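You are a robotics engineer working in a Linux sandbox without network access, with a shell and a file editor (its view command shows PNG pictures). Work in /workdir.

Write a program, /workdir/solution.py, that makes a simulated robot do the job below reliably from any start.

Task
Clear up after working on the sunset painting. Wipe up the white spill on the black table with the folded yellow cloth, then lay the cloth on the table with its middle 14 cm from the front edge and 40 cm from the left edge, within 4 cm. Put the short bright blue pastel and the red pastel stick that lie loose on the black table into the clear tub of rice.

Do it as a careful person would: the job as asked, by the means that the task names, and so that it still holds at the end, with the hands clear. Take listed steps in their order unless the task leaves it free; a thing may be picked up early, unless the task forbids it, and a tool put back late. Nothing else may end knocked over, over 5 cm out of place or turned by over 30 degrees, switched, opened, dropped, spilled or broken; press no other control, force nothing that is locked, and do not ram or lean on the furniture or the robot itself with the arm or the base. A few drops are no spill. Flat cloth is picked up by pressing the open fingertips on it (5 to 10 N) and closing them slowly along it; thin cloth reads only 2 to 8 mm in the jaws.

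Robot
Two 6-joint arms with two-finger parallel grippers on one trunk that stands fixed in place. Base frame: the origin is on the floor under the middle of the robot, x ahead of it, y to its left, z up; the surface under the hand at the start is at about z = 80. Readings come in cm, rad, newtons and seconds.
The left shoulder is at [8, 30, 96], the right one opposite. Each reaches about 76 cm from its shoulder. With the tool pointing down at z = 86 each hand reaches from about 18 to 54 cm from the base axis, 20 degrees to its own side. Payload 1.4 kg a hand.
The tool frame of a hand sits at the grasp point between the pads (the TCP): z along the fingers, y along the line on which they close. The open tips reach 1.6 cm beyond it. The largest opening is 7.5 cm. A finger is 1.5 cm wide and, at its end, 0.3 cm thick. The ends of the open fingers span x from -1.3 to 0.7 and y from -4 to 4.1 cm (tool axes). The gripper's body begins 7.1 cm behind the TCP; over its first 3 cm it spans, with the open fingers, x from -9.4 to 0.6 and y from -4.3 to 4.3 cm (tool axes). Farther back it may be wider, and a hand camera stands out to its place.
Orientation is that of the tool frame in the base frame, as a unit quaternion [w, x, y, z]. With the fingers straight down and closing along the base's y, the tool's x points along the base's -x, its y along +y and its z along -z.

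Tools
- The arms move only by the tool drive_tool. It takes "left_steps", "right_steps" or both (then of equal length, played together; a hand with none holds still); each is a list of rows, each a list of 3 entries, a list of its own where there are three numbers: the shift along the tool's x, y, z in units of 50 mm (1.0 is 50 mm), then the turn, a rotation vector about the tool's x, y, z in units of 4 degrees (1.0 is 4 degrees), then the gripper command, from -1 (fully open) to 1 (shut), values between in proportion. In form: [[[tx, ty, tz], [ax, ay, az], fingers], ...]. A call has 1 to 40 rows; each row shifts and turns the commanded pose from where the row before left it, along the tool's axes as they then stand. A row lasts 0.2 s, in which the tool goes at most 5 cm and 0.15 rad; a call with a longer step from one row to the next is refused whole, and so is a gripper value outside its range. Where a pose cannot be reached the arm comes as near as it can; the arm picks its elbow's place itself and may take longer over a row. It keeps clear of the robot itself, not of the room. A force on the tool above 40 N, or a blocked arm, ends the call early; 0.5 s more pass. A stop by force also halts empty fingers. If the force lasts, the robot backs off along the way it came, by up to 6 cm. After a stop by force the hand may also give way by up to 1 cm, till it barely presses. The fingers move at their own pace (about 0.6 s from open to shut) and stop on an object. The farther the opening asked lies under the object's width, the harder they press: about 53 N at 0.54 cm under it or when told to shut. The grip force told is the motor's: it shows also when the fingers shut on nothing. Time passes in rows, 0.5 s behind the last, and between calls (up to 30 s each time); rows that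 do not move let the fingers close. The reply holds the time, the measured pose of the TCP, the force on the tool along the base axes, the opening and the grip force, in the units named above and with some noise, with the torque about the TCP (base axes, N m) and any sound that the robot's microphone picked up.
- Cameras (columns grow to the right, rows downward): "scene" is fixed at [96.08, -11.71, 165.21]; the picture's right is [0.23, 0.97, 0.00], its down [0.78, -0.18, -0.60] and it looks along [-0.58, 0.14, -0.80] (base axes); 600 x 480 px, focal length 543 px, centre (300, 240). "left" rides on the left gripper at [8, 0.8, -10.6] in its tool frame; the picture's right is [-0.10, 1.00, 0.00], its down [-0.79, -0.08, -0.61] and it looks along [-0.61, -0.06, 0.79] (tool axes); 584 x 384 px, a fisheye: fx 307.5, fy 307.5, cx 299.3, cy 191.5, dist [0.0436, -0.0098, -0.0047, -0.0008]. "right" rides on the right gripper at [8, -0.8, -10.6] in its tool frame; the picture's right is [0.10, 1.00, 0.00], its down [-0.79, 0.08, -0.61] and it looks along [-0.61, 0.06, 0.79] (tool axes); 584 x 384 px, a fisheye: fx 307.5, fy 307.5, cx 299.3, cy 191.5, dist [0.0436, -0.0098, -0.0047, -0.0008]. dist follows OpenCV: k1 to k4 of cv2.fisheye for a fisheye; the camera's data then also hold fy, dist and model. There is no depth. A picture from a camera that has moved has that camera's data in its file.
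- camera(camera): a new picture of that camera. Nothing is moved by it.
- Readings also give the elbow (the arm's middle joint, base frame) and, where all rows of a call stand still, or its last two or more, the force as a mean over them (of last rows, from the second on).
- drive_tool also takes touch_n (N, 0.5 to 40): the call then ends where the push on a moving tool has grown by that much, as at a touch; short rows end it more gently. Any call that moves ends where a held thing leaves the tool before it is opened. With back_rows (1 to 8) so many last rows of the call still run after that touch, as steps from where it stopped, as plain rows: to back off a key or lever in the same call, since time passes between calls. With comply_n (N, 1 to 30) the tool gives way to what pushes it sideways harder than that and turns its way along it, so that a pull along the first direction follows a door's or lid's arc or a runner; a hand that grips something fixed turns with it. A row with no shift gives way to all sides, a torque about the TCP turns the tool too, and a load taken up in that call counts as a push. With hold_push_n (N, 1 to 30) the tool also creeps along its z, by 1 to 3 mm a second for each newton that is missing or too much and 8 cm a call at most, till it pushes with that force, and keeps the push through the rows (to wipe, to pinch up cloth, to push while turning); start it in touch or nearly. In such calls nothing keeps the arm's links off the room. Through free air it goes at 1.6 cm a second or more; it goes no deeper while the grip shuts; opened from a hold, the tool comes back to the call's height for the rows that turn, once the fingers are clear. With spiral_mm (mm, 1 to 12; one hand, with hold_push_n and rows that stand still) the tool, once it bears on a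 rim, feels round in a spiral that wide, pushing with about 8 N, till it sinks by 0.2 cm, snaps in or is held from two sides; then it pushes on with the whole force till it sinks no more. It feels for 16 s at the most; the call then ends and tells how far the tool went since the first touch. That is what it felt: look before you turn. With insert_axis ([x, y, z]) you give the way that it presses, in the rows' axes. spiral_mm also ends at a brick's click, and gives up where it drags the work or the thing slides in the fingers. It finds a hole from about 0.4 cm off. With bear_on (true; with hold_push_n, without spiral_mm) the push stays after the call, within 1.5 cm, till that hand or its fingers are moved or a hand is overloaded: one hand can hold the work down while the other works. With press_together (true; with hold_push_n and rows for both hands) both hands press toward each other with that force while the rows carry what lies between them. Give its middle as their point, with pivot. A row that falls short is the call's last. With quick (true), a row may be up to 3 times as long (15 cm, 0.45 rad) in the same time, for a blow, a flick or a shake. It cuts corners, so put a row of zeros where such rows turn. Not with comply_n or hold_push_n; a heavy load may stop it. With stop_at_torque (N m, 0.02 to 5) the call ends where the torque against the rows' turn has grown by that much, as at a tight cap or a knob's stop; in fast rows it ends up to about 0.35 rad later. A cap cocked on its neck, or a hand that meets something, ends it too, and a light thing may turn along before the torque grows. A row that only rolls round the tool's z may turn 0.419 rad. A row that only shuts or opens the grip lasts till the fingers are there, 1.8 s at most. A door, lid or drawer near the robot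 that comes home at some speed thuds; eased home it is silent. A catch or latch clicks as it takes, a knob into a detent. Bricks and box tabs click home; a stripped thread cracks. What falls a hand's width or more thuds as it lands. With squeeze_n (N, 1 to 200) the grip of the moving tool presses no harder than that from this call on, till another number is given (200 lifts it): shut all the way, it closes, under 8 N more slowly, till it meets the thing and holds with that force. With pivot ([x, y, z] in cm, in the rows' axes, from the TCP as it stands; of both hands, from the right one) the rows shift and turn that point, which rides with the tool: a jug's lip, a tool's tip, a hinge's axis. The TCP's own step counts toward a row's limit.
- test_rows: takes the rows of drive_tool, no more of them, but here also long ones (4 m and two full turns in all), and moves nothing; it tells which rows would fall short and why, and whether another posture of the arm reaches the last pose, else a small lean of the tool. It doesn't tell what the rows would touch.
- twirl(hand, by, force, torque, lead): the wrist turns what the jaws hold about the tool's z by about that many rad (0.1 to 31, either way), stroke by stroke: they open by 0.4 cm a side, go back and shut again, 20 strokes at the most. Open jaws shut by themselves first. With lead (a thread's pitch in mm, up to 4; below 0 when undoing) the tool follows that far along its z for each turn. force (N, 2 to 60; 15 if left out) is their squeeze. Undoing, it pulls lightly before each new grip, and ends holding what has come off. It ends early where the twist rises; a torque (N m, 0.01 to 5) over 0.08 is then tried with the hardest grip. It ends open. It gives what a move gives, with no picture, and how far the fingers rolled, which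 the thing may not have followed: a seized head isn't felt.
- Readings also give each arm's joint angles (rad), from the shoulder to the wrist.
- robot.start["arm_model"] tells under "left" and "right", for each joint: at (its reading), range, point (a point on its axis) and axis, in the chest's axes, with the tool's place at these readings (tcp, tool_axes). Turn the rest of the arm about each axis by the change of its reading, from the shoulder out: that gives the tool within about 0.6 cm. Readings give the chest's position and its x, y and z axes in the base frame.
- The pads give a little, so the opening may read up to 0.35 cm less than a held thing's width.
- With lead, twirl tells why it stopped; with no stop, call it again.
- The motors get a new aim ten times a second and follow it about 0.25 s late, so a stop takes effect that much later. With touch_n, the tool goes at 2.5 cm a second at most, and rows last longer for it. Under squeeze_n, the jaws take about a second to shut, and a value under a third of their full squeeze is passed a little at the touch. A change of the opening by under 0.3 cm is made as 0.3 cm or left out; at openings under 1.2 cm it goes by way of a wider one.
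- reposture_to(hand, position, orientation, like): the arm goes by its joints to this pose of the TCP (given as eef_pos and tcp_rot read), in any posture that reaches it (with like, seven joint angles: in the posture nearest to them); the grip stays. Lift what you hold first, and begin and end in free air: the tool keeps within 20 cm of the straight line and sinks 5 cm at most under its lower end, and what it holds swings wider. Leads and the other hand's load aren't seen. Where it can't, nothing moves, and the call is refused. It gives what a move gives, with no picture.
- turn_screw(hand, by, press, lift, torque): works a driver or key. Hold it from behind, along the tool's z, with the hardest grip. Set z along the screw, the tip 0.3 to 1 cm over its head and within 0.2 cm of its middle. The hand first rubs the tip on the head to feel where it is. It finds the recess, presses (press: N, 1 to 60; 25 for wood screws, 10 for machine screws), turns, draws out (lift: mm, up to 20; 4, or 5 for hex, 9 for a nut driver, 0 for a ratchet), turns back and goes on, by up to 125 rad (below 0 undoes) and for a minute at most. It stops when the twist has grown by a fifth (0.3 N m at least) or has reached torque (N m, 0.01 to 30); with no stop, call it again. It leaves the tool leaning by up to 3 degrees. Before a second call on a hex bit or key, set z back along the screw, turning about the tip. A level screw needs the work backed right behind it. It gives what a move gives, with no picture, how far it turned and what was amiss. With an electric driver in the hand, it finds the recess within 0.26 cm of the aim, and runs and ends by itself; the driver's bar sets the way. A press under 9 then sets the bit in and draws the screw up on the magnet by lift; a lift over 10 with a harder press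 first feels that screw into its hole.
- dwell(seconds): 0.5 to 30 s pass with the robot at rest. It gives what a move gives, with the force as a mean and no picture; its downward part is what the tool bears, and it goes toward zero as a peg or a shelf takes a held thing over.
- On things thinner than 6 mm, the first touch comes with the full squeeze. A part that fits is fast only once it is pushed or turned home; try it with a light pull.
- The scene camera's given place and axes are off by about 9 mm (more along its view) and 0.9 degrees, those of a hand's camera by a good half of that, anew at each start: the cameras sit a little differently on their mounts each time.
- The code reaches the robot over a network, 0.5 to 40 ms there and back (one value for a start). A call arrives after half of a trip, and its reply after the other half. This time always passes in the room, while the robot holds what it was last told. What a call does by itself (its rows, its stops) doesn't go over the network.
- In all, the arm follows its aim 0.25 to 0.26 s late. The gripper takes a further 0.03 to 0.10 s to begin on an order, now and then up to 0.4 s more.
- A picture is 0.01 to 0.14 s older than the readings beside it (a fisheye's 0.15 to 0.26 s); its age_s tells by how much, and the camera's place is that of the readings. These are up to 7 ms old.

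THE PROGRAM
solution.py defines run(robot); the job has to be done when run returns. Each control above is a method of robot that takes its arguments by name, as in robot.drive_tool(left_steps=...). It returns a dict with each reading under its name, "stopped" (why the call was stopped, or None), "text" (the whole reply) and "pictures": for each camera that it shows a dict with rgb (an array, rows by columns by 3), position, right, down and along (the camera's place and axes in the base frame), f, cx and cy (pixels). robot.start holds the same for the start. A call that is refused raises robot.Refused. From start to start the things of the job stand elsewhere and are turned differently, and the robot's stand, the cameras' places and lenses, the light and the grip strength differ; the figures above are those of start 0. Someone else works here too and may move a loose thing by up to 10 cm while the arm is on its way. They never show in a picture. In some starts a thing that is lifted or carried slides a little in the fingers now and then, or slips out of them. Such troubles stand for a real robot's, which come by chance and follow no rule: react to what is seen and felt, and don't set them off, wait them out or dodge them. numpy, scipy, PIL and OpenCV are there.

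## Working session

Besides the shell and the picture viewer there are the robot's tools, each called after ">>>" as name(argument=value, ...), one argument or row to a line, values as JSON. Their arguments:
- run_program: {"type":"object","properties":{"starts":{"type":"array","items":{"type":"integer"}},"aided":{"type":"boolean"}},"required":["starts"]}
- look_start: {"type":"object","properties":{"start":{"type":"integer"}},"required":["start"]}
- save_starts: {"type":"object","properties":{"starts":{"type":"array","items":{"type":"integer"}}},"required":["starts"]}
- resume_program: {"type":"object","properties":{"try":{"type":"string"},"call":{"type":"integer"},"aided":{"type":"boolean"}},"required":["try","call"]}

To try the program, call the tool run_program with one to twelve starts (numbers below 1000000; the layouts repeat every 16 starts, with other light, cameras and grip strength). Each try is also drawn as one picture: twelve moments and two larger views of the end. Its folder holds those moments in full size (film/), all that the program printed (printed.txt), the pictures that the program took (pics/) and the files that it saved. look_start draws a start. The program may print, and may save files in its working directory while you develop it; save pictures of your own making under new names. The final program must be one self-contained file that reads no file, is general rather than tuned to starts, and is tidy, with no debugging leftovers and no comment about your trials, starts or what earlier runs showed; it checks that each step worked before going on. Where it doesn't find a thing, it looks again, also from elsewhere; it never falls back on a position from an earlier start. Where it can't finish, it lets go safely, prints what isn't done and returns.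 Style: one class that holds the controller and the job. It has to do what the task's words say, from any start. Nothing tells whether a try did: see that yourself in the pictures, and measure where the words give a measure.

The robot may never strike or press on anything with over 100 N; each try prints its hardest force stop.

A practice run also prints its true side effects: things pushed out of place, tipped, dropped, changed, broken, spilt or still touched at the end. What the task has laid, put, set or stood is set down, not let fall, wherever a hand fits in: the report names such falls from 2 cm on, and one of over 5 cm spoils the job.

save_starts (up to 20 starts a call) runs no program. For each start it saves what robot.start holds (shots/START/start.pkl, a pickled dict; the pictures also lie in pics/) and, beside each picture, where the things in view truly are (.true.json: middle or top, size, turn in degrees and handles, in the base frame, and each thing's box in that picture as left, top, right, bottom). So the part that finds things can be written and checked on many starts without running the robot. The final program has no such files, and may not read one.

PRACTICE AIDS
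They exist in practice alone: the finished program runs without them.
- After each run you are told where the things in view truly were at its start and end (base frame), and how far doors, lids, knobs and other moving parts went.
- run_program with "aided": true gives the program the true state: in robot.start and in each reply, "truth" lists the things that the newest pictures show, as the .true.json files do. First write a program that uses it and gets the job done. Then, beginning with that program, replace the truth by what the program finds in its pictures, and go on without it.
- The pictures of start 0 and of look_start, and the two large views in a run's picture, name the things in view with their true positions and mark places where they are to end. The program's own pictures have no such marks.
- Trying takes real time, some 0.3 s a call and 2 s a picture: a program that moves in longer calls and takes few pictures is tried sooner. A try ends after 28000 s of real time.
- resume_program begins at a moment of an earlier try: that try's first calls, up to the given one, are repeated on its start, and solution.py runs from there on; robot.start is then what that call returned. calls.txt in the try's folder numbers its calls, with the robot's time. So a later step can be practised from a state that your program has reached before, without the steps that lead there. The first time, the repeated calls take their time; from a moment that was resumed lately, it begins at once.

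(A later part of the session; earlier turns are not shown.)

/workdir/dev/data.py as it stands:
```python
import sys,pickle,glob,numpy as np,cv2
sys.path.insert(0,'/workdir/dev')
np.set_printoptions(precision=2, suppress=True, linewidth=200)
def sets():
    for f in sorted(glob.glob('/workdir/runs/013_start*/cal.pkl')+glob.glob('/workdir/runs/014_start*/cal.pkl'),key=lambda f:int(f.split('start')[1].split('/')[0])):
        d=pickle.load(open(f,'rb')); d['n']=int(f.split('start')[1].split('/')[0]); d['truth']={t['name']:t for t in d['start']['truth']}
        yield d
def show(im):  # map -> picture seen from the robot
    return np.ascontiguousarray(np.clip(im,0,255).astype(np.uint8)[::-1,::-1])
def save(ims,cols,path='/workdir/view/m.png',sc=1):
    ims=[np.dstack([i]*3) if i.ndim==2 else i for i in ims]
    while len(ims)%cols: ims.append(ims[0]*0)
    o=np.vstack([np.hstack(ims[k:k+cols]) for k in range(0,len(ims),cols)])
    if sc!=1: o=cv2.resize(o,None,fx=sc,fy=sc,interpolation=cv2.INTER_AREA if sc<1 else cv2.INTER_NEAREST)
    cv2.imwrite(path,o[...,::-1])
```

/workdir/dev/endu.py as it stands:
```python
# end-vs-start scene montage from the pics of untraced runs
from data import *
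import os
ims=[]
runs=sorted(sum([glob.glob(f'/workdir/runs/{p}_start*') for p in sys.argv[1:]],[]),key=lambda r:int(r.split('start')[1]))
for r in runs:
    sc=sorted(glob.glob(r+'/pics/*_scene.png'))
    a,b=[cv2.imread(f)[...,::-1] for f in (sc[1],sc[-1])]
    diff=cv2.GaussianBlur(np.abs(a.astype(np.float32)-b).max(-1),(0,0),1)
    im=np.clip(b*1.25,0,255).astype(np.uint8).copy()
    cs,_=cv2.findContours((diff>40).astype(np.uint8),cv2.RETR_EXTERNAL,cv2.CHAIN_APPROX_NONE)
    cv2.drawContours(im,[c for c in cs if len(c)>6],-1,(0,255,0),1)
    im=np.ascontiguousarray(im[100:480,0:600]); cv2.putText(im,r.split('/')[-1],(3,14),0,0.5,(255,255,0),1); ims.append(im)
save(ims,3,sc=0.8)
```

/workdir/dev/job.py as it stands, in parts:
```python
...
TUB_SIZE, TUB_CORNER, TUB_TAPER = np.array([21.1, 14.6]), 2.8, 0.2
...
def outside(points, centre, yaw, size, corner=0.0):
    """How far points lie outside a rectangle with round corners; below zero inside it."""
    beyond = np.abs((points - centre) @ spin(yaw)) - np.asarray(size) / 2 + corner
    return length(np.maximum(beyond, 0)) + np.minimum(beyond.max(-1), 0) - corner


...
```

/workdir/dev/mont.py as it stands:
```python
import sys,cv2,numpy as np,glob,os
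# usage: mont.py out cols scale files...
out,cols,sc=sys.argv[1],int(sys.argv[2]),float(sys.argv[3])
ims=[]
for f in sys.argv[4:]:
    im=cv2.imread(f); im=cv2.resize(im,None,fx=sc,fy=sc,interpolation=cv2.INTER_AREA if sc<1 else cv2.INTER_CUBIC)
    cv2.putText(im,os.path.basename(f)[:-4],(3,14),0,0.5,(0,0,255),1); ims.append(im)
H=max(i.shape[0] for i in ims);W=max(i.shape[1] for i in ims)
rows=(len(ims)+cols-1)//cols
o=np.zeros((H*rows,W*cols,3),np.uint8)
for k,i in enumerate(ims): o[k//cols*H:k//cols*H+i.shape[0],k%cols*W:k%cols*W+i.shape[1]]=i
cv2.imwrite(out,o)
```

View /workdir/view/m.png

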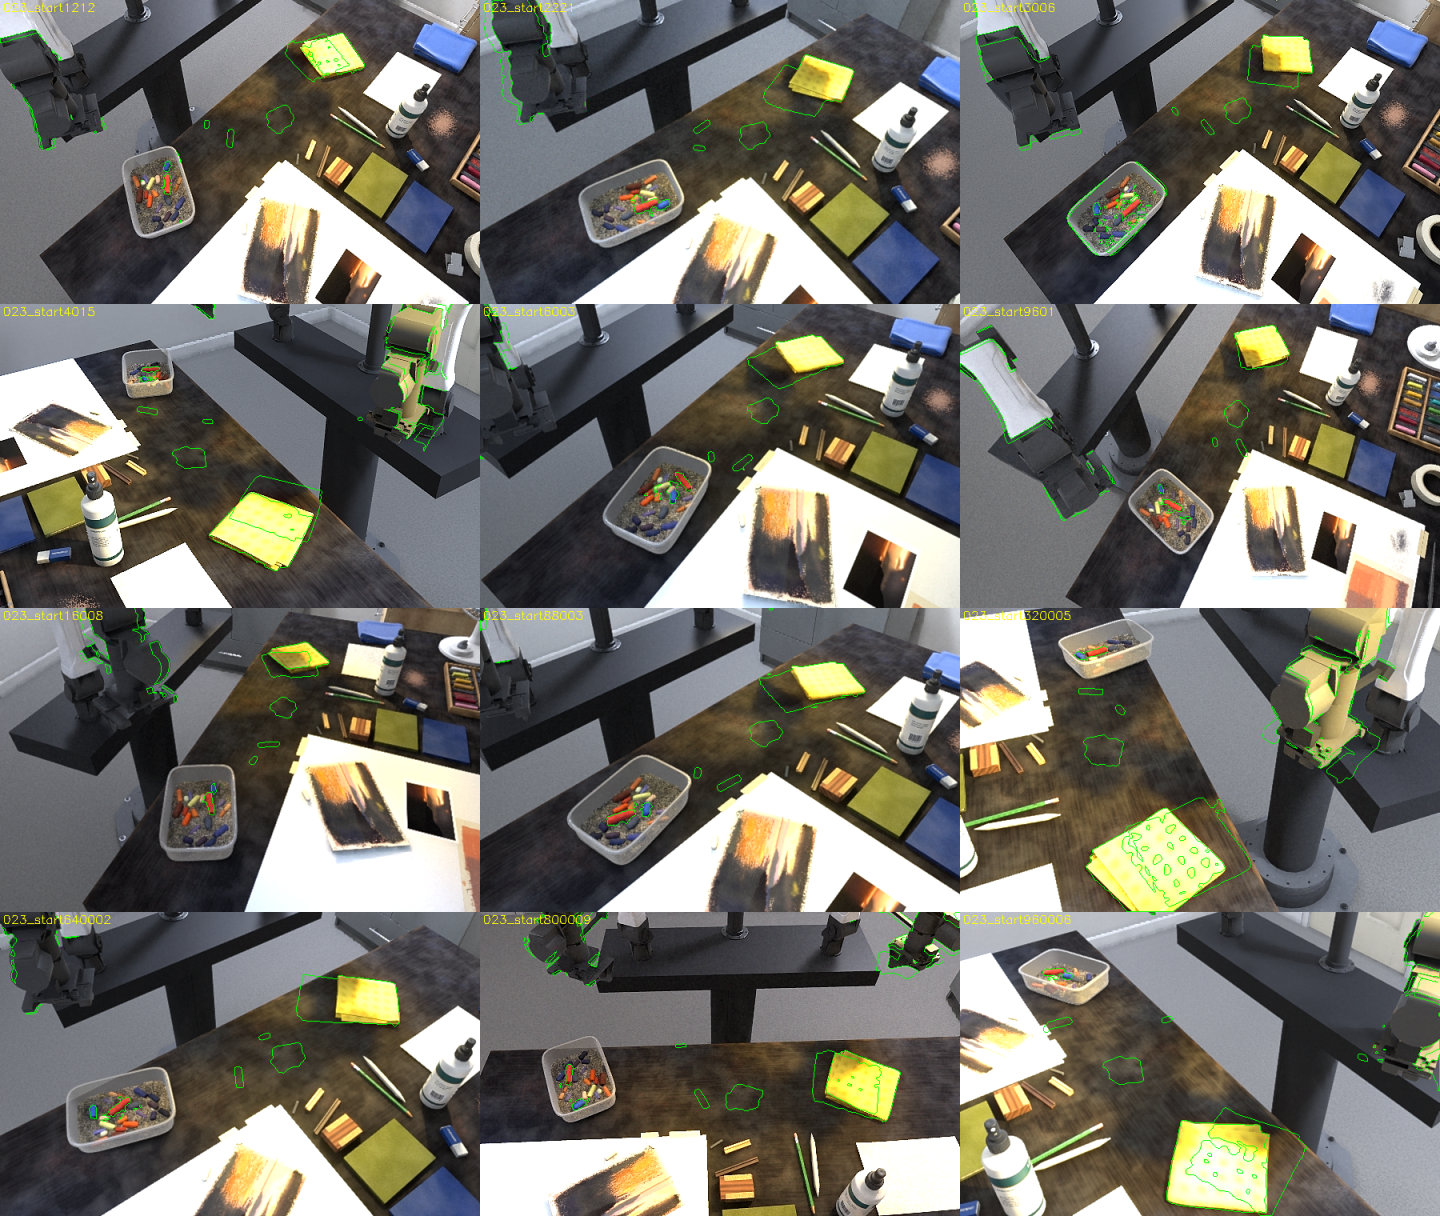

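>>> run_program(
  starts=[7200,14404,28807,57610,115211,230413,460814,921615,43212,172804],
  aided=false,
)

```text
start 7200: the program ran to its end; ended at 339 s after 207 calls; force stops 0; side effects: none; picture: runs/024_start7200/film.png
truly, at the start (base frame, cm): folded cleaning cloth middle [48.8, 29.3, 81.0], turned -176.0 degrees; work table top [81.5, 4.6, 80.0], turned -90.0 degrees; cobalt pastel middle [40.7, -12.4, 80.6], turned -100.0 degrees; rice tub middle [47.4, -30.0, 82.6], turned -21.0 degrees; scarlet pastel middle [53.5, -11.7, 80.6], turned 172.0 degrees; lavender pastel middle [41.6, -30.3, 80.8], turned -12.0 degrees; terracotta pastel middle [40.5, -32.6, 80.9], turned -12.0 degrees; pale green pastel middle [42.0, -31.4, 80.9], turned -9.0 degrees; yellow pastel middle [43.4, -30.2, 80.9], turned -60.0 degrees; pink pastel middle [43.6, -28.1, 80.9], turned -27.0 degrees; brown pastel middle [44.3, -34.0, 81.1], turned -39.0 degrees; red pastel middle [45.1, -32.7, 80.9], turned -37.0 degrees; orange pastel middle [46.3, -30.9, 80.9], turned -179.0 degrees; vermilion pastel middle [47.2, -33.0, 80.9], turned -41.0 degrees; mauve pastel middle [46.0, -25.3, 80.9], turned -68.0 degrees; slate grey pastel middle [49.8, -29.4, 81.1], turned -14.0 degrees
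truly, at the end (base frame, cm): folded cleaning cloth middle [52.3, 33.1, 81.0], turned 178.0 degrees; work table top [81.5, 4.6, 80.0], turned -90.0 degrees; cobalt pastel middle [42.2, -24.3, 81.8], turned 101.0 degrees; rice tub middle [47.4, -30.0, 82.6], turned -22.0 degrees; scarlet pastel middle [46.6, -27.5, 81.8], turned -174.0 degrees; terracotta pastel middle [40.4, -32.6, 80.9], turned -12.0 degrees; pale green pastel middle [41.9, -31.4, 80.9], turned -9.0 degrees; lavender pastel middle [41.5, -30.4, 80.8], turned -12.0 degrees; brown pastel middle [44.2, -34.1, 81.1], turned -39.0 degrees; yellow pastel middle [43.3, -30.2, 80.9], turned -60.0 degrees; red pastel middle [45.1, -32.7, 80.9], turned -37.0 degrees; pink pastel middle [43.6, -28.2, 80.9], turned -27.0 degrees; orange pastel middle [46.2, -31.0, 80.9], turned -179.0 degrees; vermilion pastel middle [47.1, -33.0, 80.9], turned -41.0 degrees; mauve pastel middle [45.9, -25.4, 80.9], turned -70.0 degrees; violet pastel middle [50.0, -32.3, 80.8], turned -67.0 degrees
The spill is gone, the cloth lies at its place and both pastels are in the tub.

start 14404: the program ran to its end; ended at 353 s after 226 calls; force stops 0; side effects: none; picture: runs/024_start14404/film.png
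truly, at the start (base frame, cm): folded cleaning cloth middle [46.1, 26.5, 81.0], turned 142.0 degrees; work table top [81.5, 4.6, 80.0], turned -90.0 degrees; cobalt pastel middle [54.8, -15.0, 80.6], turned 68.0 degrees; rice tub middle [48.1, -33.4, 82.6], turned 122.0 degrees; scarlet pastel middle [55.7, -9.1, 80.6], turned -44.0 degrees; navy pastel middle [42.9, -28.9, 80.9], turned 68.0 degrees; indigo pastel middle [42.5, -32.2, 81.0], turned 72.0 degrees; aubergine pastel middle [44.7, -28.4, 80.9], turned 73.0 degrees; slate grey pastel middle [45.8, -32.5, 81.1], turned 129.0 degrees; black pastel middle [45.7, -25.4, 81.0], turned 72.0 degrees; deep violet pastel middle [47.0, -27.3, 81.0], turned 12.0 degrees; violet pastel middle [47.3, -30.0, 80.8], turned 76.0 degrees; peach pastel middle [44.5, -37.8, 80.9], turned 86.0 degrees; orange pastel middle [49.5, -33.3, 80.9], turned -36.0 degrees; vermilion pastel middle [50.1, -31.2, 80.9], turned 102.0 degrees; mauve pastel middle [46.4, -38.0, 80.9], turned 75.0 degrees
truly, at the end (base frame, cm): folded cleaning cloth middle [52.8, 33.5, 81.0], turned 144.0 degrees; work table top [81.5, 4.6, 80.0], turned -90.0 degrees; cobalt pastel middle [47.9, -35.2, 81.4], turned -30.0 degrees; rice tub middle [48.1, -33.4, 82.6], turned 122.0 degrees; scarlet pastel middle [45.7, -31.3, 81.7], turned -33.0 degrees; indigo pastel middle [42.5, -32.2, 81.0], turned 72.0 degrees; peach pastel middle [44.5, -37.8, 80.9], turned 86.0 degrees; navy pastel middle [42.9, -28.9, 80.9], turned 68.0 degrees; mauve pastel middle [46.3, -38.1, 80.9], turned 78.0 degrees; slate grey pastel middle [45.6, -32.7, 81.2], turned 139.0 degrees; aubergine pastel middle [44.7, -28.4, 80.9], turned 73.0 degrees; violet pastel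 middle [47.3, -30.0, 80.8], turned 77.0 degrees; black pastel middle [45.7, -25.4, 81.0], turned 72.0 degrees; deep violet pastel middle [47.0, -27.3, 81.0], turned 12.0 degrees; pink pastel middle [50.1, -37.2, 80.9], turned 113.0 degrees; orange pastel middle [49.6, -33.1, 80.9], turned -36.0 degrees
The spill is gone, the cloth lies at its place and both pastels are in the tub.

start 28807: the program ran to its end; ended at 347 s after 221 calls; force stops 0; side effects: none; picture: runs/024_start28807/film.png
truly, at the start (base frame, cm): folded cleaning cloth middle [52.9, 17.3, 81.0], turned -179.0 degrees; work table top [81.5, -0.4, 80.0], turned -90.0 degrees; cobalt pastel middle [46.4, -20.2, 80.6], turned -159.0 degrees; rice tub middle [49.1, -35.0, 82.6], turned 173.0 degrees; scarlet pastel middle [57.2, -12.3, 80.6], turned 11.0 degrees; black pastel middle [41.4, -31.8, 81.0], turned 123.0 degrees; deep violet pastel middle [43.7, -32.0, 81.0], turned 63.0 degrees; aubergine pastel middle [43.1, -34.5, 80.9], turned 124.0 degrees; navy pastel middle [42.3, -36.2, 80.9], turned 119.0 degrees; violet pastel middle [46.0, -33.5, 80.8], turned 127.0 degrees; vermilion pastel middle [48.6, -32.1, 80.9], turned 153.0 degrees; slate grey pastel middle [46.9, -36.2, 81.1], turned -180.0 degrees; indigo pastel middle [44.6, -38.6, 81.0], turned 123.0 degrees; orange pastel middle [50.0, -33.8, 80.9], turned 15.0 degrees; red pastel middle [50.7, -31.8, 80.9], turned 157.0 degrees; brown pastel middle [51.1, -30.3, 81.1], turned 155.0 degrees
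truly, at the end (base frame, cm): folded cleaning cloth middle [52.3, 28.2, 81.0], turned 173.0 degrees; work table top [81.5, -0.4, 80.0], turned -90.0 degrees; cobalt pastel middle [54.6, -37.8, 81.5], turned -85.0 degrees; rice tub middle [49.1, -35.0, 82.6], turned 173.0 degrees; scarlet pastel middle [51.0, -36.5, 81.8], turned -6.0 degrees; navy pastel middle [42.3, -36.2, 80.9], turned 119.0 degrees; black pastel middle [41.4, -31.8, 81.0], turned 123.0 degrees; aubergine pastel middle [43.1, -34.5, 80.9], turned 124.0 degrees; indigo pastel middle [44.6, -38.6, 81.0], turned 123.0 degrees; deep violet pastel middle [43.7, -32.0, 81.0], turned 63.0 degrees; violet pastel middle [46.0, -33.5, 80.8], turned 127.0 degrees; slate grey pastel middle [46.9, -36.2, 81.1], turned -180.0 degrees; tangerine pastel middle [48.7, -39.1, 80.8], turned 136.0 degrees; vermilion pastel middle [48.6, -32.1, 80.9], turned 153.0 degrees; peach pastel middle [50.3, -40.6, 80.9], turned 136.0 degrees; orange pastel middle [50.0, -33.8, 80.9], turned 15.0 degrees
The spill is gone, the cloth lies at its place and both pastels are in the tub.

start 57610: the program ran to its end; ended at 325 s after 199 calls; force stops 0; side effects: none; picture: runs/024_start57610/film.png
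truly, at the start (base frame, cm): folded cleaning cloth middle [53.2, 32.6, 81.0], turned -127.0 degrees; work table top [81.5, 4.6, 80.0], turned -90.0 degrees; cobalt pastel middle [39.9, -20.4, 80.6], turned -162.0 degrees; rice tub middle [51.2, -37.5, 82.6], turned 160.0 degrees; scarlet pastel middle [46.7, -14.0, 80.6], turned -143.0 degrees; black pastel middle [44.3, -32.7, 81.0], turned 110.0 degrees; deep violet pastel middle [46.6, -33.4, 81.0], turned 50.0 degrees; aubergine pastel middle [45.4, -35.7, 80.9], turned 112.0 degrees; navy pastel middle [44.3, -37.2, 80.9], turned 107.0 degrees; violet pastel middle [48.5, -35.4, 80.8], turned 115.0 degrees; indigo pastel middle [46.1, -40.0, 81.0], turned 110.0 degrees; slate grey pastel middle [48.8, -38.2, 81.1], turned 168.0 degrees; vermilion pastel middle [51.3, -34.5, 80.9], turned 141.0 degrees; orange pastel middle [52.3, -36.6, 80.9], turned 3.0 degrees; red pastel middle [53.4, -34.7, 80.9], turned 145.0 degrees; brown pastel middle [54.2, -33.4, 81.1], turned 143.0 degrees
truly, at the end (base frame, cm): folded cleaning cloth middle [52.4, 32.2, 81.0], turned -125.0 degrees; work table top [81.5, 4.6, 80.0], turned -90.0 degrees; cobalt pastel middle [48.6, -34.7, 81.6], turned 124.0 degrees; rice tub middle [51.2, -37.5, 82.6], turned 160.0 degrees; scarlet pastel middle [49.1, -38.3, 82.4], turned 170.0 degrees; navy pastel middle [44.3, -37.2, 80.9], turned 107.0 degrees; black pastel middle [44.3, -32.7, 81.0], turned 110.0 degrees; aubergine pastel middle [45.4, -35.7, 80.9], turned 111.0 degrees; indigo pastel middle [46.1, -40.0, 81.0], turned 110.0 degrees; deep violet pastel middle [46.5, -33.4, 81.0], turned 49.0 degrees; slate grey pastel middle [48.8, -38.2, 81.1], turned 168.0 degrees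; tangerine pastel middle [50.0, -41.4, 80.8], turned 124.0 degrees; peach pastel middle [51.2, -43.2, 80.9], turned 124.0 degrees; vermilion pastel middle [51.4, -34.5, 80.9], turned 141.0 degrees; orange pastel middle [52.3, -36.5, 80.9], turned 3.0 degrees; mauve pastel middle [52.7, -42.2, 80.9], turned 114.0 degrees
The spill is gone, the cloth lies at its place and both pastels are in the tub.

start 115211: the program ran to its end; ended at 355 s after 216 calls; force stops 0; side effects: none; picture: runs/024_start115211/film.png
truly, at the start (base frame, cm): folded cleaning cloth middle [49.3, 19.6, 81.0], turned 100.0 degrees; work table top [81.5, 4.6, 80.0], turned -90.0 degrees; cobalt pastel middle [47.5, -11.3, 80.6], turned -20.0 degrees; rice tub middle [47.7, -31.1, 82.6], turned 23.0 degrees; scarlet pastel middle [53.4, -11.1, 80.6], turned -50.0 degrees; mauve pastel middle [43.4, -28.7, 80.9], turned -24.0 degrees; pink pastel middle [43.7, -32.4, 80.9], turned 17.0 degrees; peach pastel middle [43.9, -26.8, 80.9], turned -14.0 degrees; yellow pastel middle [44.9, -34.0, 80.9], turned -16.0 degrees; tangerine pastel middle [46.0, -27.4, 80.8], turned -14.0 degrees; lavender pastel middle [43.7, -35.4, 80.8], turned 32.0 degrees; pale green pastel middle [44.8, -35.9, 80.9], turned 35.0 degrees; orange pastel middle [47.5, -32.5, 80.9], turned -135.0 degrees; slate grey pastel middle [49.0, -29.0, 81.1], turned 30.0 degrees; terracotta pastel middle [44.5, -37.7, 80.9], turned 32.0 degrees; red pastel middle [47.9, -34.6, 80.9], turned 7.0 degrees
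truly, at the end (base frame, cm): folded cleaning cloth middle [52.6, 31.8, 81.0], turned 84.0 degrees; work table top [81.5, 4.6, 80.0], turned -90.0 degrees; cobalt pastel middle [41.0, -31.2, 81.4], turned 14.0 degrees; rice tub middle [47.7, -31.1, 82.6], turned 23.0 degrees; scarlet pastel middle [47.3, -29.9, 82.3], turned 23.0 degrees; lavender pastel middle [43.7, -35.4, 80.8], turned 32.0 degrees; terracotta pastel middle [44.5, -37.7, 80.9], turned 32.0 degrees; pink pastel middle [43.8, -32.4, 80.9], turned 18.0 degrees; pale green pastel middle [44.8, -35.9, 80.9], turned 35.0 degrees; yellow pastel middle [45.0, -34.1, 80.9], turned -16.0 degrees; mauve pastel middle [43.5, -28.7, 80.9], turned -25.0 degrees; peach pastel middle [43.9, -26.8, 80.9], turned -14.0 degrees; brown pastel middle [48.3, -36.2, 81.1], turned 5.0 degrees; red pastel middle [47.9, -34.6, 80.9], turned 7.0 degrees; orange pastel middle [47.5, -32.5, 80.9], turned -135.0 degrees; tangerine pastel middle [46.0, -27.4, 80.8], turned -14.0 degrees
The spill is gone, the cloth lies at its place and both pastels are in the tub.

start 230413: the program ran to its end; ended at 351 s after 222 calls; force stops 0; side effects: none; picture: runs/024_start230413/film.png
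truly, at the start (base frame, cm): folded cleaning cloth middle [46.5, 18.6, 81.0], turned 22.0 degrees; work table top [76.5, -0.4, 80.0], turned -90.0 degrees; cobalt pastel middle [45.3, -16.3, 80.6], turned -144.0 degrees; rice tub middle [49.5, -37.5, 82.6], turned -101.0 degrees; scarlet pastel middle [40.1, -11.7, 80.6], turned -85.0 degrees; terracotta pastel middle [45.8, -31.2, 80.9], turned -91.0 degrees; brown pastel middle [45.0, -35.2, 81.1], turned -119.0 degrees; pale green pastel middle [47.1, -32.4, 80.9], turned -89.0 degrees; lavender pastel middle [48.1, -31.8, 80.8], turned -92.0 degrees; red pastel middle [46.4, -35.7, 80.9], turned -117.0 degrees; yellow pastel middle [48.6, -33.6, 80.9], turned -140.0 degrees; vermilion pastel middle [46.5, -37.8, 80.9], turned -120.0 degrees; orange pastel middle [48.4, -36.6, 80.9], turned 101.0 degrees; pink pastel middle [50.7, -33.5, 80.9], turned -106.0 degrees; violet pastel middle [47.8, -40.5, 80.8], turned -147.0 degrees; deep violet pastel middle [46.1, -42.7, 81.0], turned 149.0 degrees
truly, at the end (base frame, cm): folded cleaning cloth middle [47.6, 27.2, 81.0], turned 33.0 degrees; work table top [76.5, -0.4, 80.0], turned -90.0 degrees; cobalt pastel middle [50.6, -36.1, 81.5], turned -86.0 degrees; rice tub middle [49.5, -37.5, 82.6], turned -101.0 degrees; scarlet pastel middle [49.2, -40.2, 81.8], turned 99.0 degrees; brown pastel middle [45.0, -35.2, 81.1], turned -119.0 degrees; deep violet pastel middle [46.1, -42.7, 81.0], turned 149.0 degrees; vermilion pastel middle [46.5, -37.8, 80.9], turned -120.0 degrees; black pastel middle [45.8, -45.0, 81.0], turned -151.0 degrees; red pastel middle [46.3, -35.7, 80.9], turned -116.0 degrees; terracotta pastel middle [45.8, -31.2, 80.9], turned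 -91.0 degrees; violet pastel middle [47.4, -40.6, 80.8], turned -141.0 degrees; pale green pastel middle [47.1, -32.4, 80.9], turned -89.0 degrees; orange pastel middle [48.1, -36.6, 80.9], turned 100.0 degrees; aubergine pastel middle [48.5, -43.6, 80.9], turned -153.0 degrees; yellow pastel middle [48.6, -33.6, 80.9], turned -140.0 degrees
The spill is gone, the cloth lies at its place and both pastels are in the tub.

start 460814: the program ran to its end; ended at 339 s after 221 calls; force stops 0; side effects: none; picture: runs/024_start460814/film.png
truly, at the start (base frame, cm): folded cleaning cloth middle [47.8, 25.1, 81.0], turned -146.0 degrees; work table top [76.5, 4.6, 80.0], turned -90.0 degrees; cobalt pastel middle [37.1, -10.3, 80.6], turned -12.0 degrees; rice tub middle [48.8, -40.5, 82.6], turned -89.0 degrees; scarlet pastel middle [48.1, -8.1, 80.6], turned 165.0 degrees; terracotta pastel middle [43.8, -35.1, 80.9], turned -79.0 degrees; pale green pastel middle [45.4, -36.0, 80.9], turned -77.0 degrees; lavender pastel middle [46.3, -35.2, 80.8], turned -80.0 degrees; brown pastel middle [43.9, -39.1, 81.1], turned -107.0 degrees; yellow pastel middle [47.1, -36.8, 80.9], turned -128.0 degrees; red pastel middle [45.4, -39.4, 80.9], turned -105.0 degrees; pink pastel middle [49.1, -36.3, 80.9], turned -94.0 degrees; orange pastel middle [47.5, -39.8, 80.9], turned 113.0 degrees; vermilion pastel middle [46.0, -41.4, 80.9], turned -109.0 degrees; mauve pastel middle [52.6, -37.4, 80.9], turned -136.0 degrees; violet pastel middle [47.7, -43.8, 80.8], turned -135.0 degrees
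truly, at the end (base frame, cm): folded cleaning cloth middle [47.2, 33.4, 81.0], turned -139.0 degrees; work table top [76.5, 4.6, 80.0], turned -90.0 degrees; cobalt pastel middle [50.3, -38.7, 81.5], turned -60.0 degrees; rice tub middle [48.8, -40.5, 82.6], turned -89.0 degrees; scarlet pastel middle [47.9, -43.2, 81.7], turned -117.0 degrees; brown pastel middle [43.9, -39.1, 81.1], turned -107.0 degrees; terracotta pastel middle [43.8, -35.1, 80.9], turned -79.0 degrees; red pastel middle [45.4, -39.4, 80.9], turned -105.0 degrees; pale green pastel middle [45.4, -36.0, 80.9], turned -77.0 degrees; vermilion pastel middle [45.8, -41.4, 80.9], turned -112.0 degrees; lavender pastel middle [46.3, -35.2, 80.8], turned -80.0 degrees; yellow pastel middle [47.1, -36.8, 80.9], turned -128.0 degrees; orange pastel middle [47.3, -40.0, 80.9], turned 114.0 degrees; deep violet pastel middle [46.6, -46.3, 81.0], turned 161.0 degrees; black pastel middle [46.7, -48.6, 81.0], turned -139.0 degrees; pink pastel middle [49.1, -36.3, 80.9], turned -95.0 degrees
The spill is gone, the cloth lies at its place and both pastels are in the tub.

start 921615: the program ran to its end; ended at 310 s after 185 calls; force stops 0; side effects: none; picture: runs/024_start921615/film.png
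truly, at the start (base frame, cm): folded cleaning cloth middle [47.5, 29.1, 81.0], turned -145.0 degrees; work table top [81.5, 4.6, 80.0], turned -90.0 degrees; cobalt pastel middle [45.0, -7.3, 80.6], turned -37.0 degrees; rice tub middle [49.3, -37.0, 82.6], turned -110.0 degrees; scarlet pastel middle [56.6, -20.8, 80.6], turned -47.0 degrees; brown pastel middle [45.2, -34.0, 81.1], turned -127.0 degrees; terracotta pastel middle [46.5, -30.2, 80.9], turned -100.0 degrees; pale green pastel middle [47.7, -31.6, 80.9], turned -97.0 degrees; red pastel middle [46.5, -34.8, 80.9], turned -125.0 degrees; lavender pastel middle [48.8, -31.2, 80.8], turned -100.0 degrees; vermilion pastel middle [46.3, -36.9, 80.9], turned -129.0 degrees; yellow pastel middle [49.0, -33.0, 80.9], turned -148.0 degrees; orange pastel middle [48.4, -35.9, 80.9], turned 93.0 degrees; pink pastel middle [51.0, -33.2, 80.9], turned -115.0 degrees; violet pastel middle [47.2, -39.7, 80.8], turned -155.0 degrees; deep violet pastel middle [45.2, -41.6, 81.0], turned 140.0 degrees
truly, at the end (base frame, cm): folded cleaning cloth middle [52.5, 33.3, 81.0], turned -145.0 degrees; work table top [81.5, 4.6, 80.0], turned -90.0 degrees; cobalt pastel middle [50.8, -36.0, 81.4], turned 77.0 degrees; rice tub middle [49.3, -37.0, 82.6], turned -109.0 degrees; scarlet pastel middle [53.5, -33.4, 81.8], turned 80.0 degrees; black pastel middle [44.5, -43.9, 81.0], turned -160.0 degrees; deep violet pastel middle [45.2, -41.6, 81.0], turned 140.0 degrees; brown pastel middle [45.1, -34.0, 81.1], turned -127.0 degrees; vermilion pastel middle [46.1, -36.9, 80.9], turned -127.0 degrees; violet pastel middle [47.2, -39.7, 80.8], turned -155.0 degrees; aubergine pastel middle [47.5, -42.8, 80.9],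 turned -158.0 degrees; orange pastel middle [47.9, -36.0, 81.0], turned 88.0 degrees; terracotta pastel middle [46.5, -30.2, 80.9], turned -100.0 degrees; navy pastel middle [49.0, -43.9, 80.9], turned -163.0 degrees; yellow pastel middle [49.0, -33.0, 80.9], turned -148.0 degrees; slate grey pastel middle [50.0, -39.4, 81.1], turned -102.0 degrees
The spill is gone, the cloth lies at its place and both pastels are in the tub.

start 43212: the program ran to its end; ended at 311 s after 194 calls; force stops 0; side effects: none; picture: runs/024_start43212/film.png
truly, at the start (base frame, cm): folded cleaning cloth middle [49.4, 29.7, 81.0], turned -21.0 degrees; work table top [81.5, 4.6, 80.0], turned -90.0 degrees; cobalt pastel middle [41.4, -13.1, 80.6], turned 136.0 degrees; rice tub middle [47.8, -35.6, 82.6], turned -27.0 degrees; scarlet pastel middle [49.4, -11.8, 80.6], turned 128.0 degrees; pink pastel middle [44.2, -33.4, 80.9], turned -32.0 degrees; lavender pastel middle [42.0, -35.4, 80.8], turned -18.0 degrees; yellow pastel middle [43.8, -35.4, 80.9], turned -66.0 degrees; pale green pastel middle [42.2, -36.5, 80.9], turned -15.0 degrees; terracotta pastel middle [40.7, -37.5, 80.9], turned -17.0 degrees; mauve pastel middle [46.9, -30.8, 80.9], turned -74.0 degrees; peach pastel middle [48.6, -29.9, 80.9], turned -63.0 degrees; orange pastel middle [46.6, -36.4, 80.9], turned 175.0 degrees; red pastel middle [45.3, -38.1, 80.9], turned -43.0 degrees; brown pastel middle [44.3, -39.3, 81.1], turned -45.0 degrees; tangerine pastel middle [49.5, -31.9, 80.8], turned -64.0 degrees
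truly, at the end (base frame, cm): folded cleaning cloth middle [52.4, 33.0, 81.0], turned -28.0 degrees; work table top [81.5, 4.6, 80.0], turned -90.0 degrees; cobalt pastel middle [43.2, -29.4, 81.4], turned 164.0 degrees; rice tub middle [47.8, -35.5, 82.6], turned -28.0 degrees; scarlet pastel middle [50.3, -35.0, 82.4], turned 166.0 degrees; terracotta pastel middle [40.6, -37.3, 80.9], turned -17.0 degrees; lavender pastel middle [42.0, -35.3, 80.8], turned -18.0 degrees; pale green pastel middle [42.2, -36.4, 80.9], turned -14.0 degrees; brown pastel middle [44.3, -39.2, 81.1], turned -45.0 degrees; yellow pastel middle [43.8, -35.3, 80.9], turned -66.0 degrees; pink pastel middle [44.3, -33.3, 80.9], turned -33.0 degrees; red pastel middle [45.2, -38.0, 80.9], turned -43.0 degrees; orange pastel middle [46.6, -36.3, 80.9], turned 175.0 degrees; vermilion pastel middle [47.2, -38.4, 80.9], turned -47.0 degrees; mauve pastel middle [46.9, -30.7, 80.9], turned -74.0 degrees; violet pastel middle [50.2, -38.0, 80.8], turned -73.0 degrees
The spill is gone, the cloth lies at its place and both pastels are in the tub.

start 172804: the program ran to its end; ended at 349 s after 227 calls; force stops 0; side effects: none; picture: runs/024_start172804/film.png
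truly, at the start (base frame, cm): folded cleaning cloth middle [46.1, 26.5, 81.0], turned 142.0 degrees; work table top [81.5, 4.6, 80.0], turned -90.0 degrees; cobalt pastel middle [54.8, -15.0, 80.6], turned 68.0 degrees; rice tub middle [48.1, -33.4, 82.6], turned 122.0 degrees; scarlet pastel middle [55.7, -9.1, 80.6], turned -44.0 degrees; navy pastel middle [42.9, -28.9, 80.9], turned 68.0 degrees; indigo pastel middle [42.5, -32.2, 81.0], turned 72.0 degrees; aubergine pastel middle [44.7, -28.4, 80.9], turned 73.0 degrees; slate grey pastel middle [45.8, -32.5, 81.1], turned 129.0 degrees; black pastel middle [45.7, -25.4, 81.0], turned 72.0 degrees; deep violet pastel middle [47.0, -27.3, 81.0], turned 12.0 degrees; violet pastel middle [47.3, -30.0, 80.8], turned 76.0 degrees; peach pastel middle [44.5, -37.8, 80.9], turned 86.0 degrees; orange pastel middle [49.5, -33.3, 80.9], turned -36.0 degrees; vermilion pastel middle [50.1, -31.2, 80.9], turned 102.0 degrees; mauve pastel middle [46.4, -38.0, 80.9], turned 75.0 degrees
truly, at the end (base frame, cm): folded cleaning cloth middle [53.0, 33.2, 81.0], turned 146.0 degrees; work table top [81.5, 4.6, 80.0], turned -90.0 degrees; cobalt pastel middle [47.9, -35.3, 81.4], turned -22.0 degrees; rice tub middle [48.1, -33.4, 82.6], turned 122.0 degrees; scarlet pastel middle [46.3, -31.5, 81.7], turned -47.0 degrees; indigo pastel middle [42.5, -32.2, 81.0], turned 72.0 degrees; peach pastel middle [44.5, -37.8, 80.9], turned 85.0 degrees; tangerine pastel middle [44.7, -35.7, 80.8], turned 85.0 degrees; navy pastel middle [42.9, -28.9, 80.9], turned 68.0 degrees; mauve pastel middle [46.3, -38.2, 80.9], turned 76.0 degrees; slate grey pastel middle [45.5, -32.6, 81.1], turned 132.0 degrees; aubergine pastel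 middle [44.6, -28.3, 80.9], turned 68.0 degrees; violet pastel middle [47.3, -30.0, 80.8], turned 76.0 degrees; pink pastel middle [50.0, -37.2, 80.9], turned 116.0 degrees; black pastel middle [45.7, -25.4, 81.0], turned 72.0 degrees; deep violet pastel middle [47.0, -27.3, 81.0], turned 12.0 degrees
The spill is gone, the cloth lies at its place and both pastels are in the tub.
```

```bash
cd /workdir/dev; python3 endu.py 024; python3 - <<'E'
import numpy as np
from job import outside, TUB_SIZE, TUB_CORNER
# start: table top, cloth end, tub (x, y, yaw), blue, red
R={1212:((81.5,4.6),(52.3,33.8),(47.7,-35.6,-26),(43.3,-29.5),(47.3,-32.8)),
2221:((76.5,-.4),(47.2,27.8),(49.5,-37.5,-101),(53.5,-32.2),(51.4,-35.4)),
3006:((76.5,4.6),(47.7,32.5),(48.6,-40.7,-90),(44.3,-44.5),(50.4,-38.6)),
4015:((81.5,4.6),(53,32.3),(49.3,-37,-109),(51,-35.8),(47.3,-40.2)),
6003:((76.5,9.6),(47.7,37.9),(48.6,-28.7,-79),(49.7,-26.5),(48.8,-22.4)),
88003:((76.5,9.6),(47.9,37.5),(48.6,-28.7,-79),(50,-26.9),(48.2,-31.3)),
9601:((76.5,4.6),(47.3,32.5),(47,-34,-15),(41.2,-29.7),(46.5,-32.3)),
16008:((76.5,-.4),(47.3,27.4),(44.7,-45.7,-67),(44.3,-38.5),(45.4,-42.6)),
320005:((81.5,9.6),(53,37.9),(46.9,-25.7,-162),(53.9,-26.4),(49.5,-26.5)),
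640002:((81.5,-.4),(52.8,26.7),(48.4,-40.3,73),(44.6,-45.6),(46.6,-40.5)),
800009:((81.5,-.4),(52.7,27.9),(49.7,-42.1,-157),(56.5,-41.4),(47.8,-45.5)),
960006:((81.5,-.4),(52.6,27.9),(52.6,-39.6,117),(51.6,-41.1),(54,-44.8)),
7200:((81.5,4.6),(52.3,33.1),(47.4,-30,-22),(42.2,-24.3),(46.6,-27.5)),
14404:((81.5,4.6),(52.8,33.5),(48.1,-33.4,122),(47.9,-35.2),(45.7,-31.3)),
28807:((81.5,-.4),(52.3,28.2),(49.1,-35,173),(54.6,-37.8),(51,-36.5)),
57610:((81.5,4.6),(52.4,32.2),(51.2,-37.5,160),(48.6,-34.7),(49.1,-38.3)),
115211:((81.5,4.6),(52.6,31.8),(47.7,-31.1,23),(41,-31.2),(47.3,-29.9)),
230413:((76.5,-.4),(47.6,27.2),(49.5,-37.5,-101),(50.6,-36.1),(49.2,-40.2)),
460814:((76.5,4.6),(47.2,33.4),(48.8,-40.5,-89),(50.3,-38.7),(47.9,-43.2)),
921615:((81.5,4.6),(52.5,33.3),(49.3,-37,-109),(50.8,-36),(53.5,-33.4)),
43212:((81.5,4.6),(52.4,33),(47.8,-35.5,-28),(43.2,-29.4),(50.3,-35)),
172804:((81.5,4.6),(53,33.2),(48.1,-33.4,122),(47.9,-35.3),(46.3,-31.5))}
e=[np.hypot(c[0]-t[0]+29.5,c[1]-t[1]-28.4) for t,c,*_ in R.values()]
o=[outside(np.array([b,r]),np.array(u[:2]),np.radians(u[2]),TUB_SIZE,TUB_CORNER).max() for _,_,u,b,r in R.values()]
print(len(R),'max cloth error %.2f'%max(e),'least depth inside rim %.2f'%-max(o),'layouts',sorted({k%16 for k in R}))
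E
cmp job.py ../solution.py && cmp ../solution.py ../runs/024_start7200/solution.py && echo same; grep -nE "truth|open\(|pickle|trial|debug|start [0-9]" ../solution.py; grep -n "#" ../solution.py | grep -v "# ----" | cut -c1-130
```

```text
22 max cloth error 1.53 least depth inside rim 3.00 layouts [0, 1, 2, 3, 4, 5, 6, 7, 8, 9, 10, 11, 12, 13, 14, 15]
same
219:        trial = {**view, "position": position, "axes": axes}
220:        pairs = match_grain(*wood_grain(trial, 42), reference, search)
17:JOINTS = [0, 1, 3, 4, 5, 6]         # the third joint of the readings doesn't move
21:TIP = 1.6                           # the fingertips' reach beyond the TCP
24:WORK_DEPTH = 31.0                   # the strip behind the front edge in which the job's things lie
31:CARRY_Z = RIM_Z + 3.2               # of the fingertips
34:# Top-down map of the table within reach: rows run along x, columns along y.
250:        step -= step.clip(-0.2, 0.2)    # the wood's own mottling doesn't count
251:        # From far outside an edge the table's dark side would pass for its top.
301:        # Errors of each arm: joint offsets, base shift, the camera's turn and shift on its mount.
305:        self.seen = {}              # centre and yaw of each thing, as last seen
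306:        self.press_depth = 1.5      # how far under the cloth's top the pressing fingers aim
307:        self.follow = 0.5           # the share of a stroke that the cloth follows
308:        self.table_level = TABLE_Z  # where the fingertips last felt the table
356:        low[2] = 0.45               # the elbow stays bent
640:            # A slanting view draws a round stick out along the line of sight.
697:        # Farther back lie light things whose sides look like an edge.
750:        # Under the load the leaning fingers give way outward by about a centimetre.
807:            # The cloth covers the dirt from the near side; a corner first reaches farther.
854:            # A finger beyond the table's edge has to stay higher than the top, or it catches there.
895:        # From the table's edge it is first brought in over the table.
1072:            # Things may have been moved meanwhile, so all is looked over once more.
```

View /workdir/view/m.png

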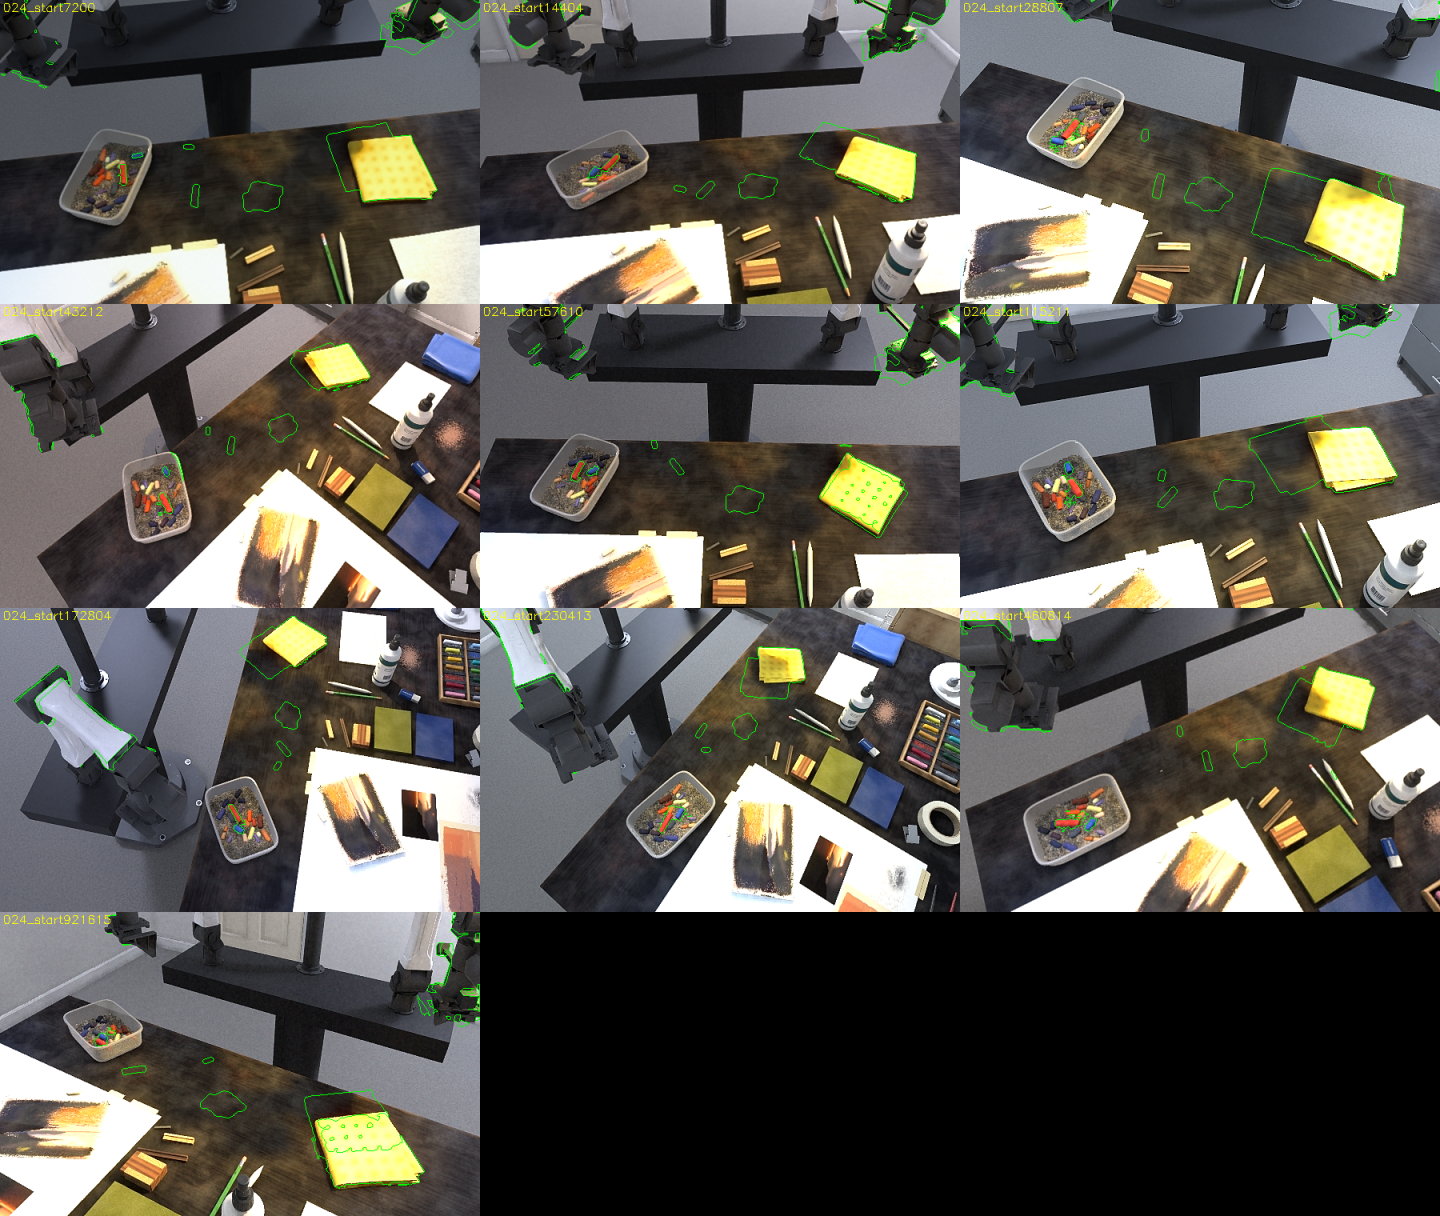

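```bash
cd /workdir/dev; python3 - <<'E'
from data import *
sc=sorted(glob.glob('/workdir/runs/024_start460814/pics/*_scene.png')); print([s[-13:] for s in sc])
ims=[np.clip(cv2.imread(f)[240:370,180:400,::-1]*1.4,0,255).astype(np.uint8) for f in (sc[1],sc[-1])]
save(ims,2,sc=3)
E
```

```text
['000_scene.png', '006_scene.png', '046_scene.png', '252_scene.png']
```

View /workdir/view/m.png

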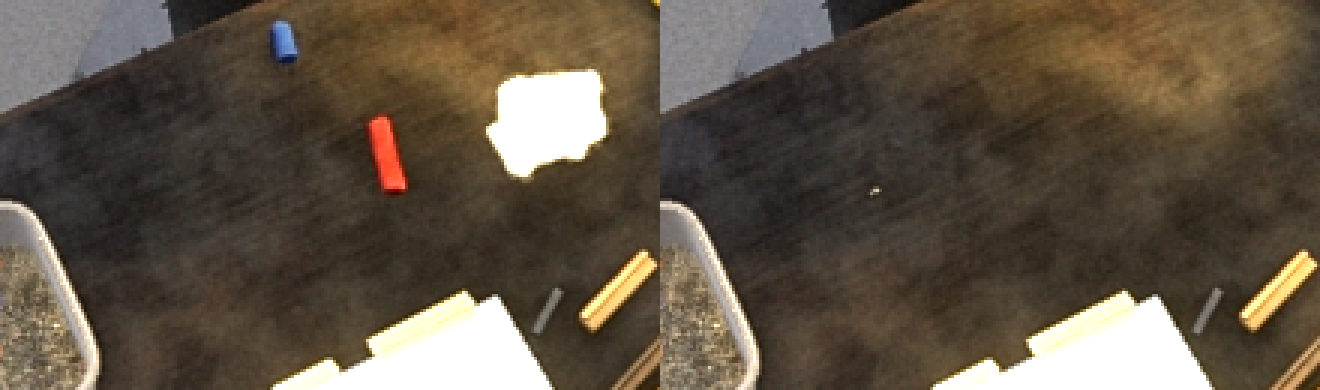

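```bash
cd /workdir/dev; R=../runs/024_start460814/pics; L=$(ls $R/*_right.png | tail -9); echo $L | tr ' ' '\n' | xargs -n1 basename | tr '\n' ' '; python3 mont.py ../view/m.png 3 0.8 $L
```

```text
171_right.png 175_right.png 191_right.png 210_right.png 212_right.png 214_right.png 217_right.png 235_right.png 250_right.png 
```

View /workdir/view/m.png

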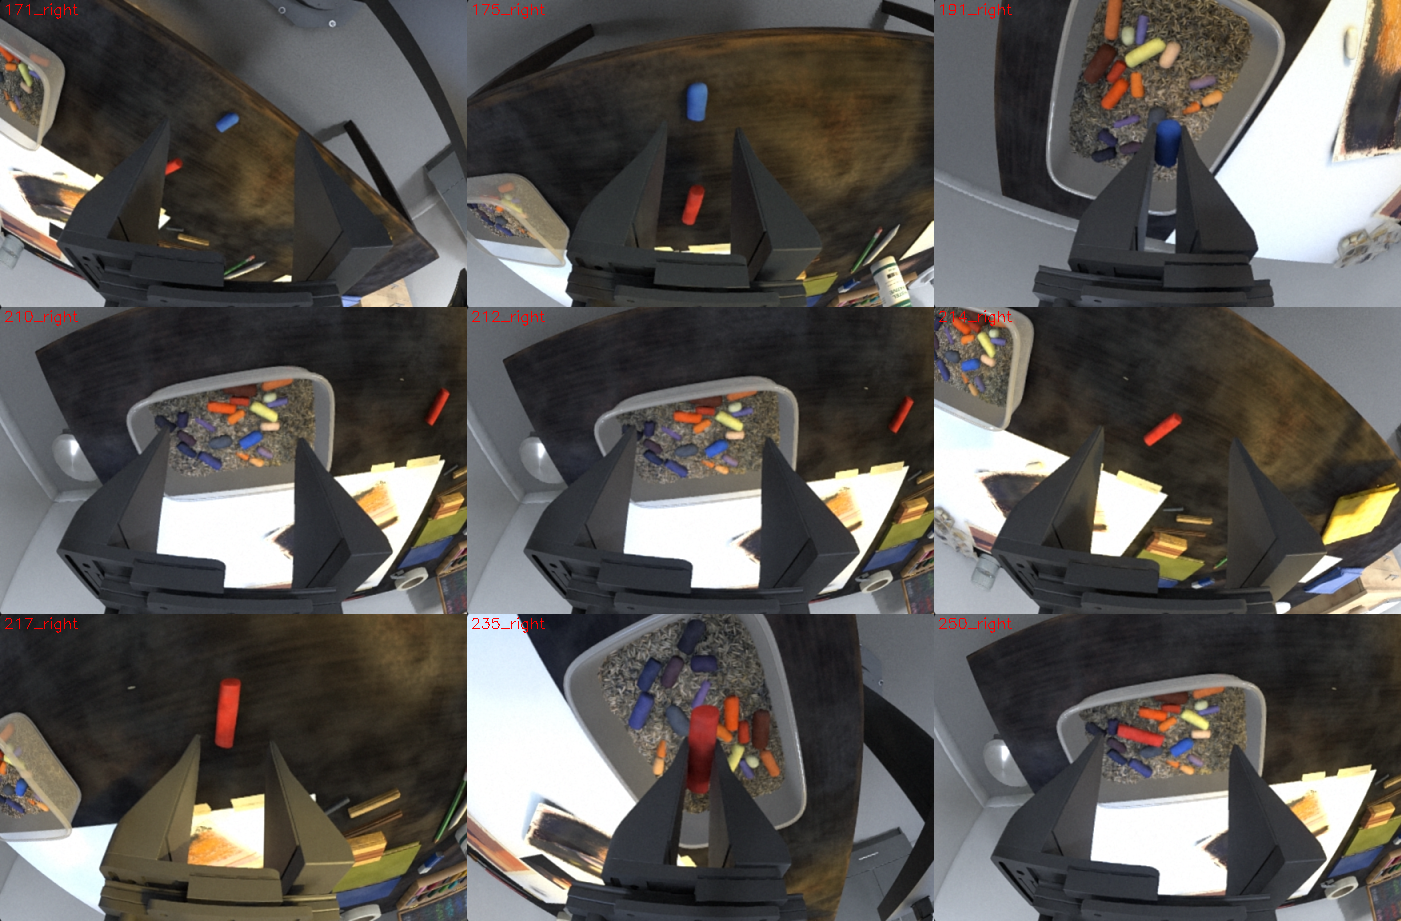

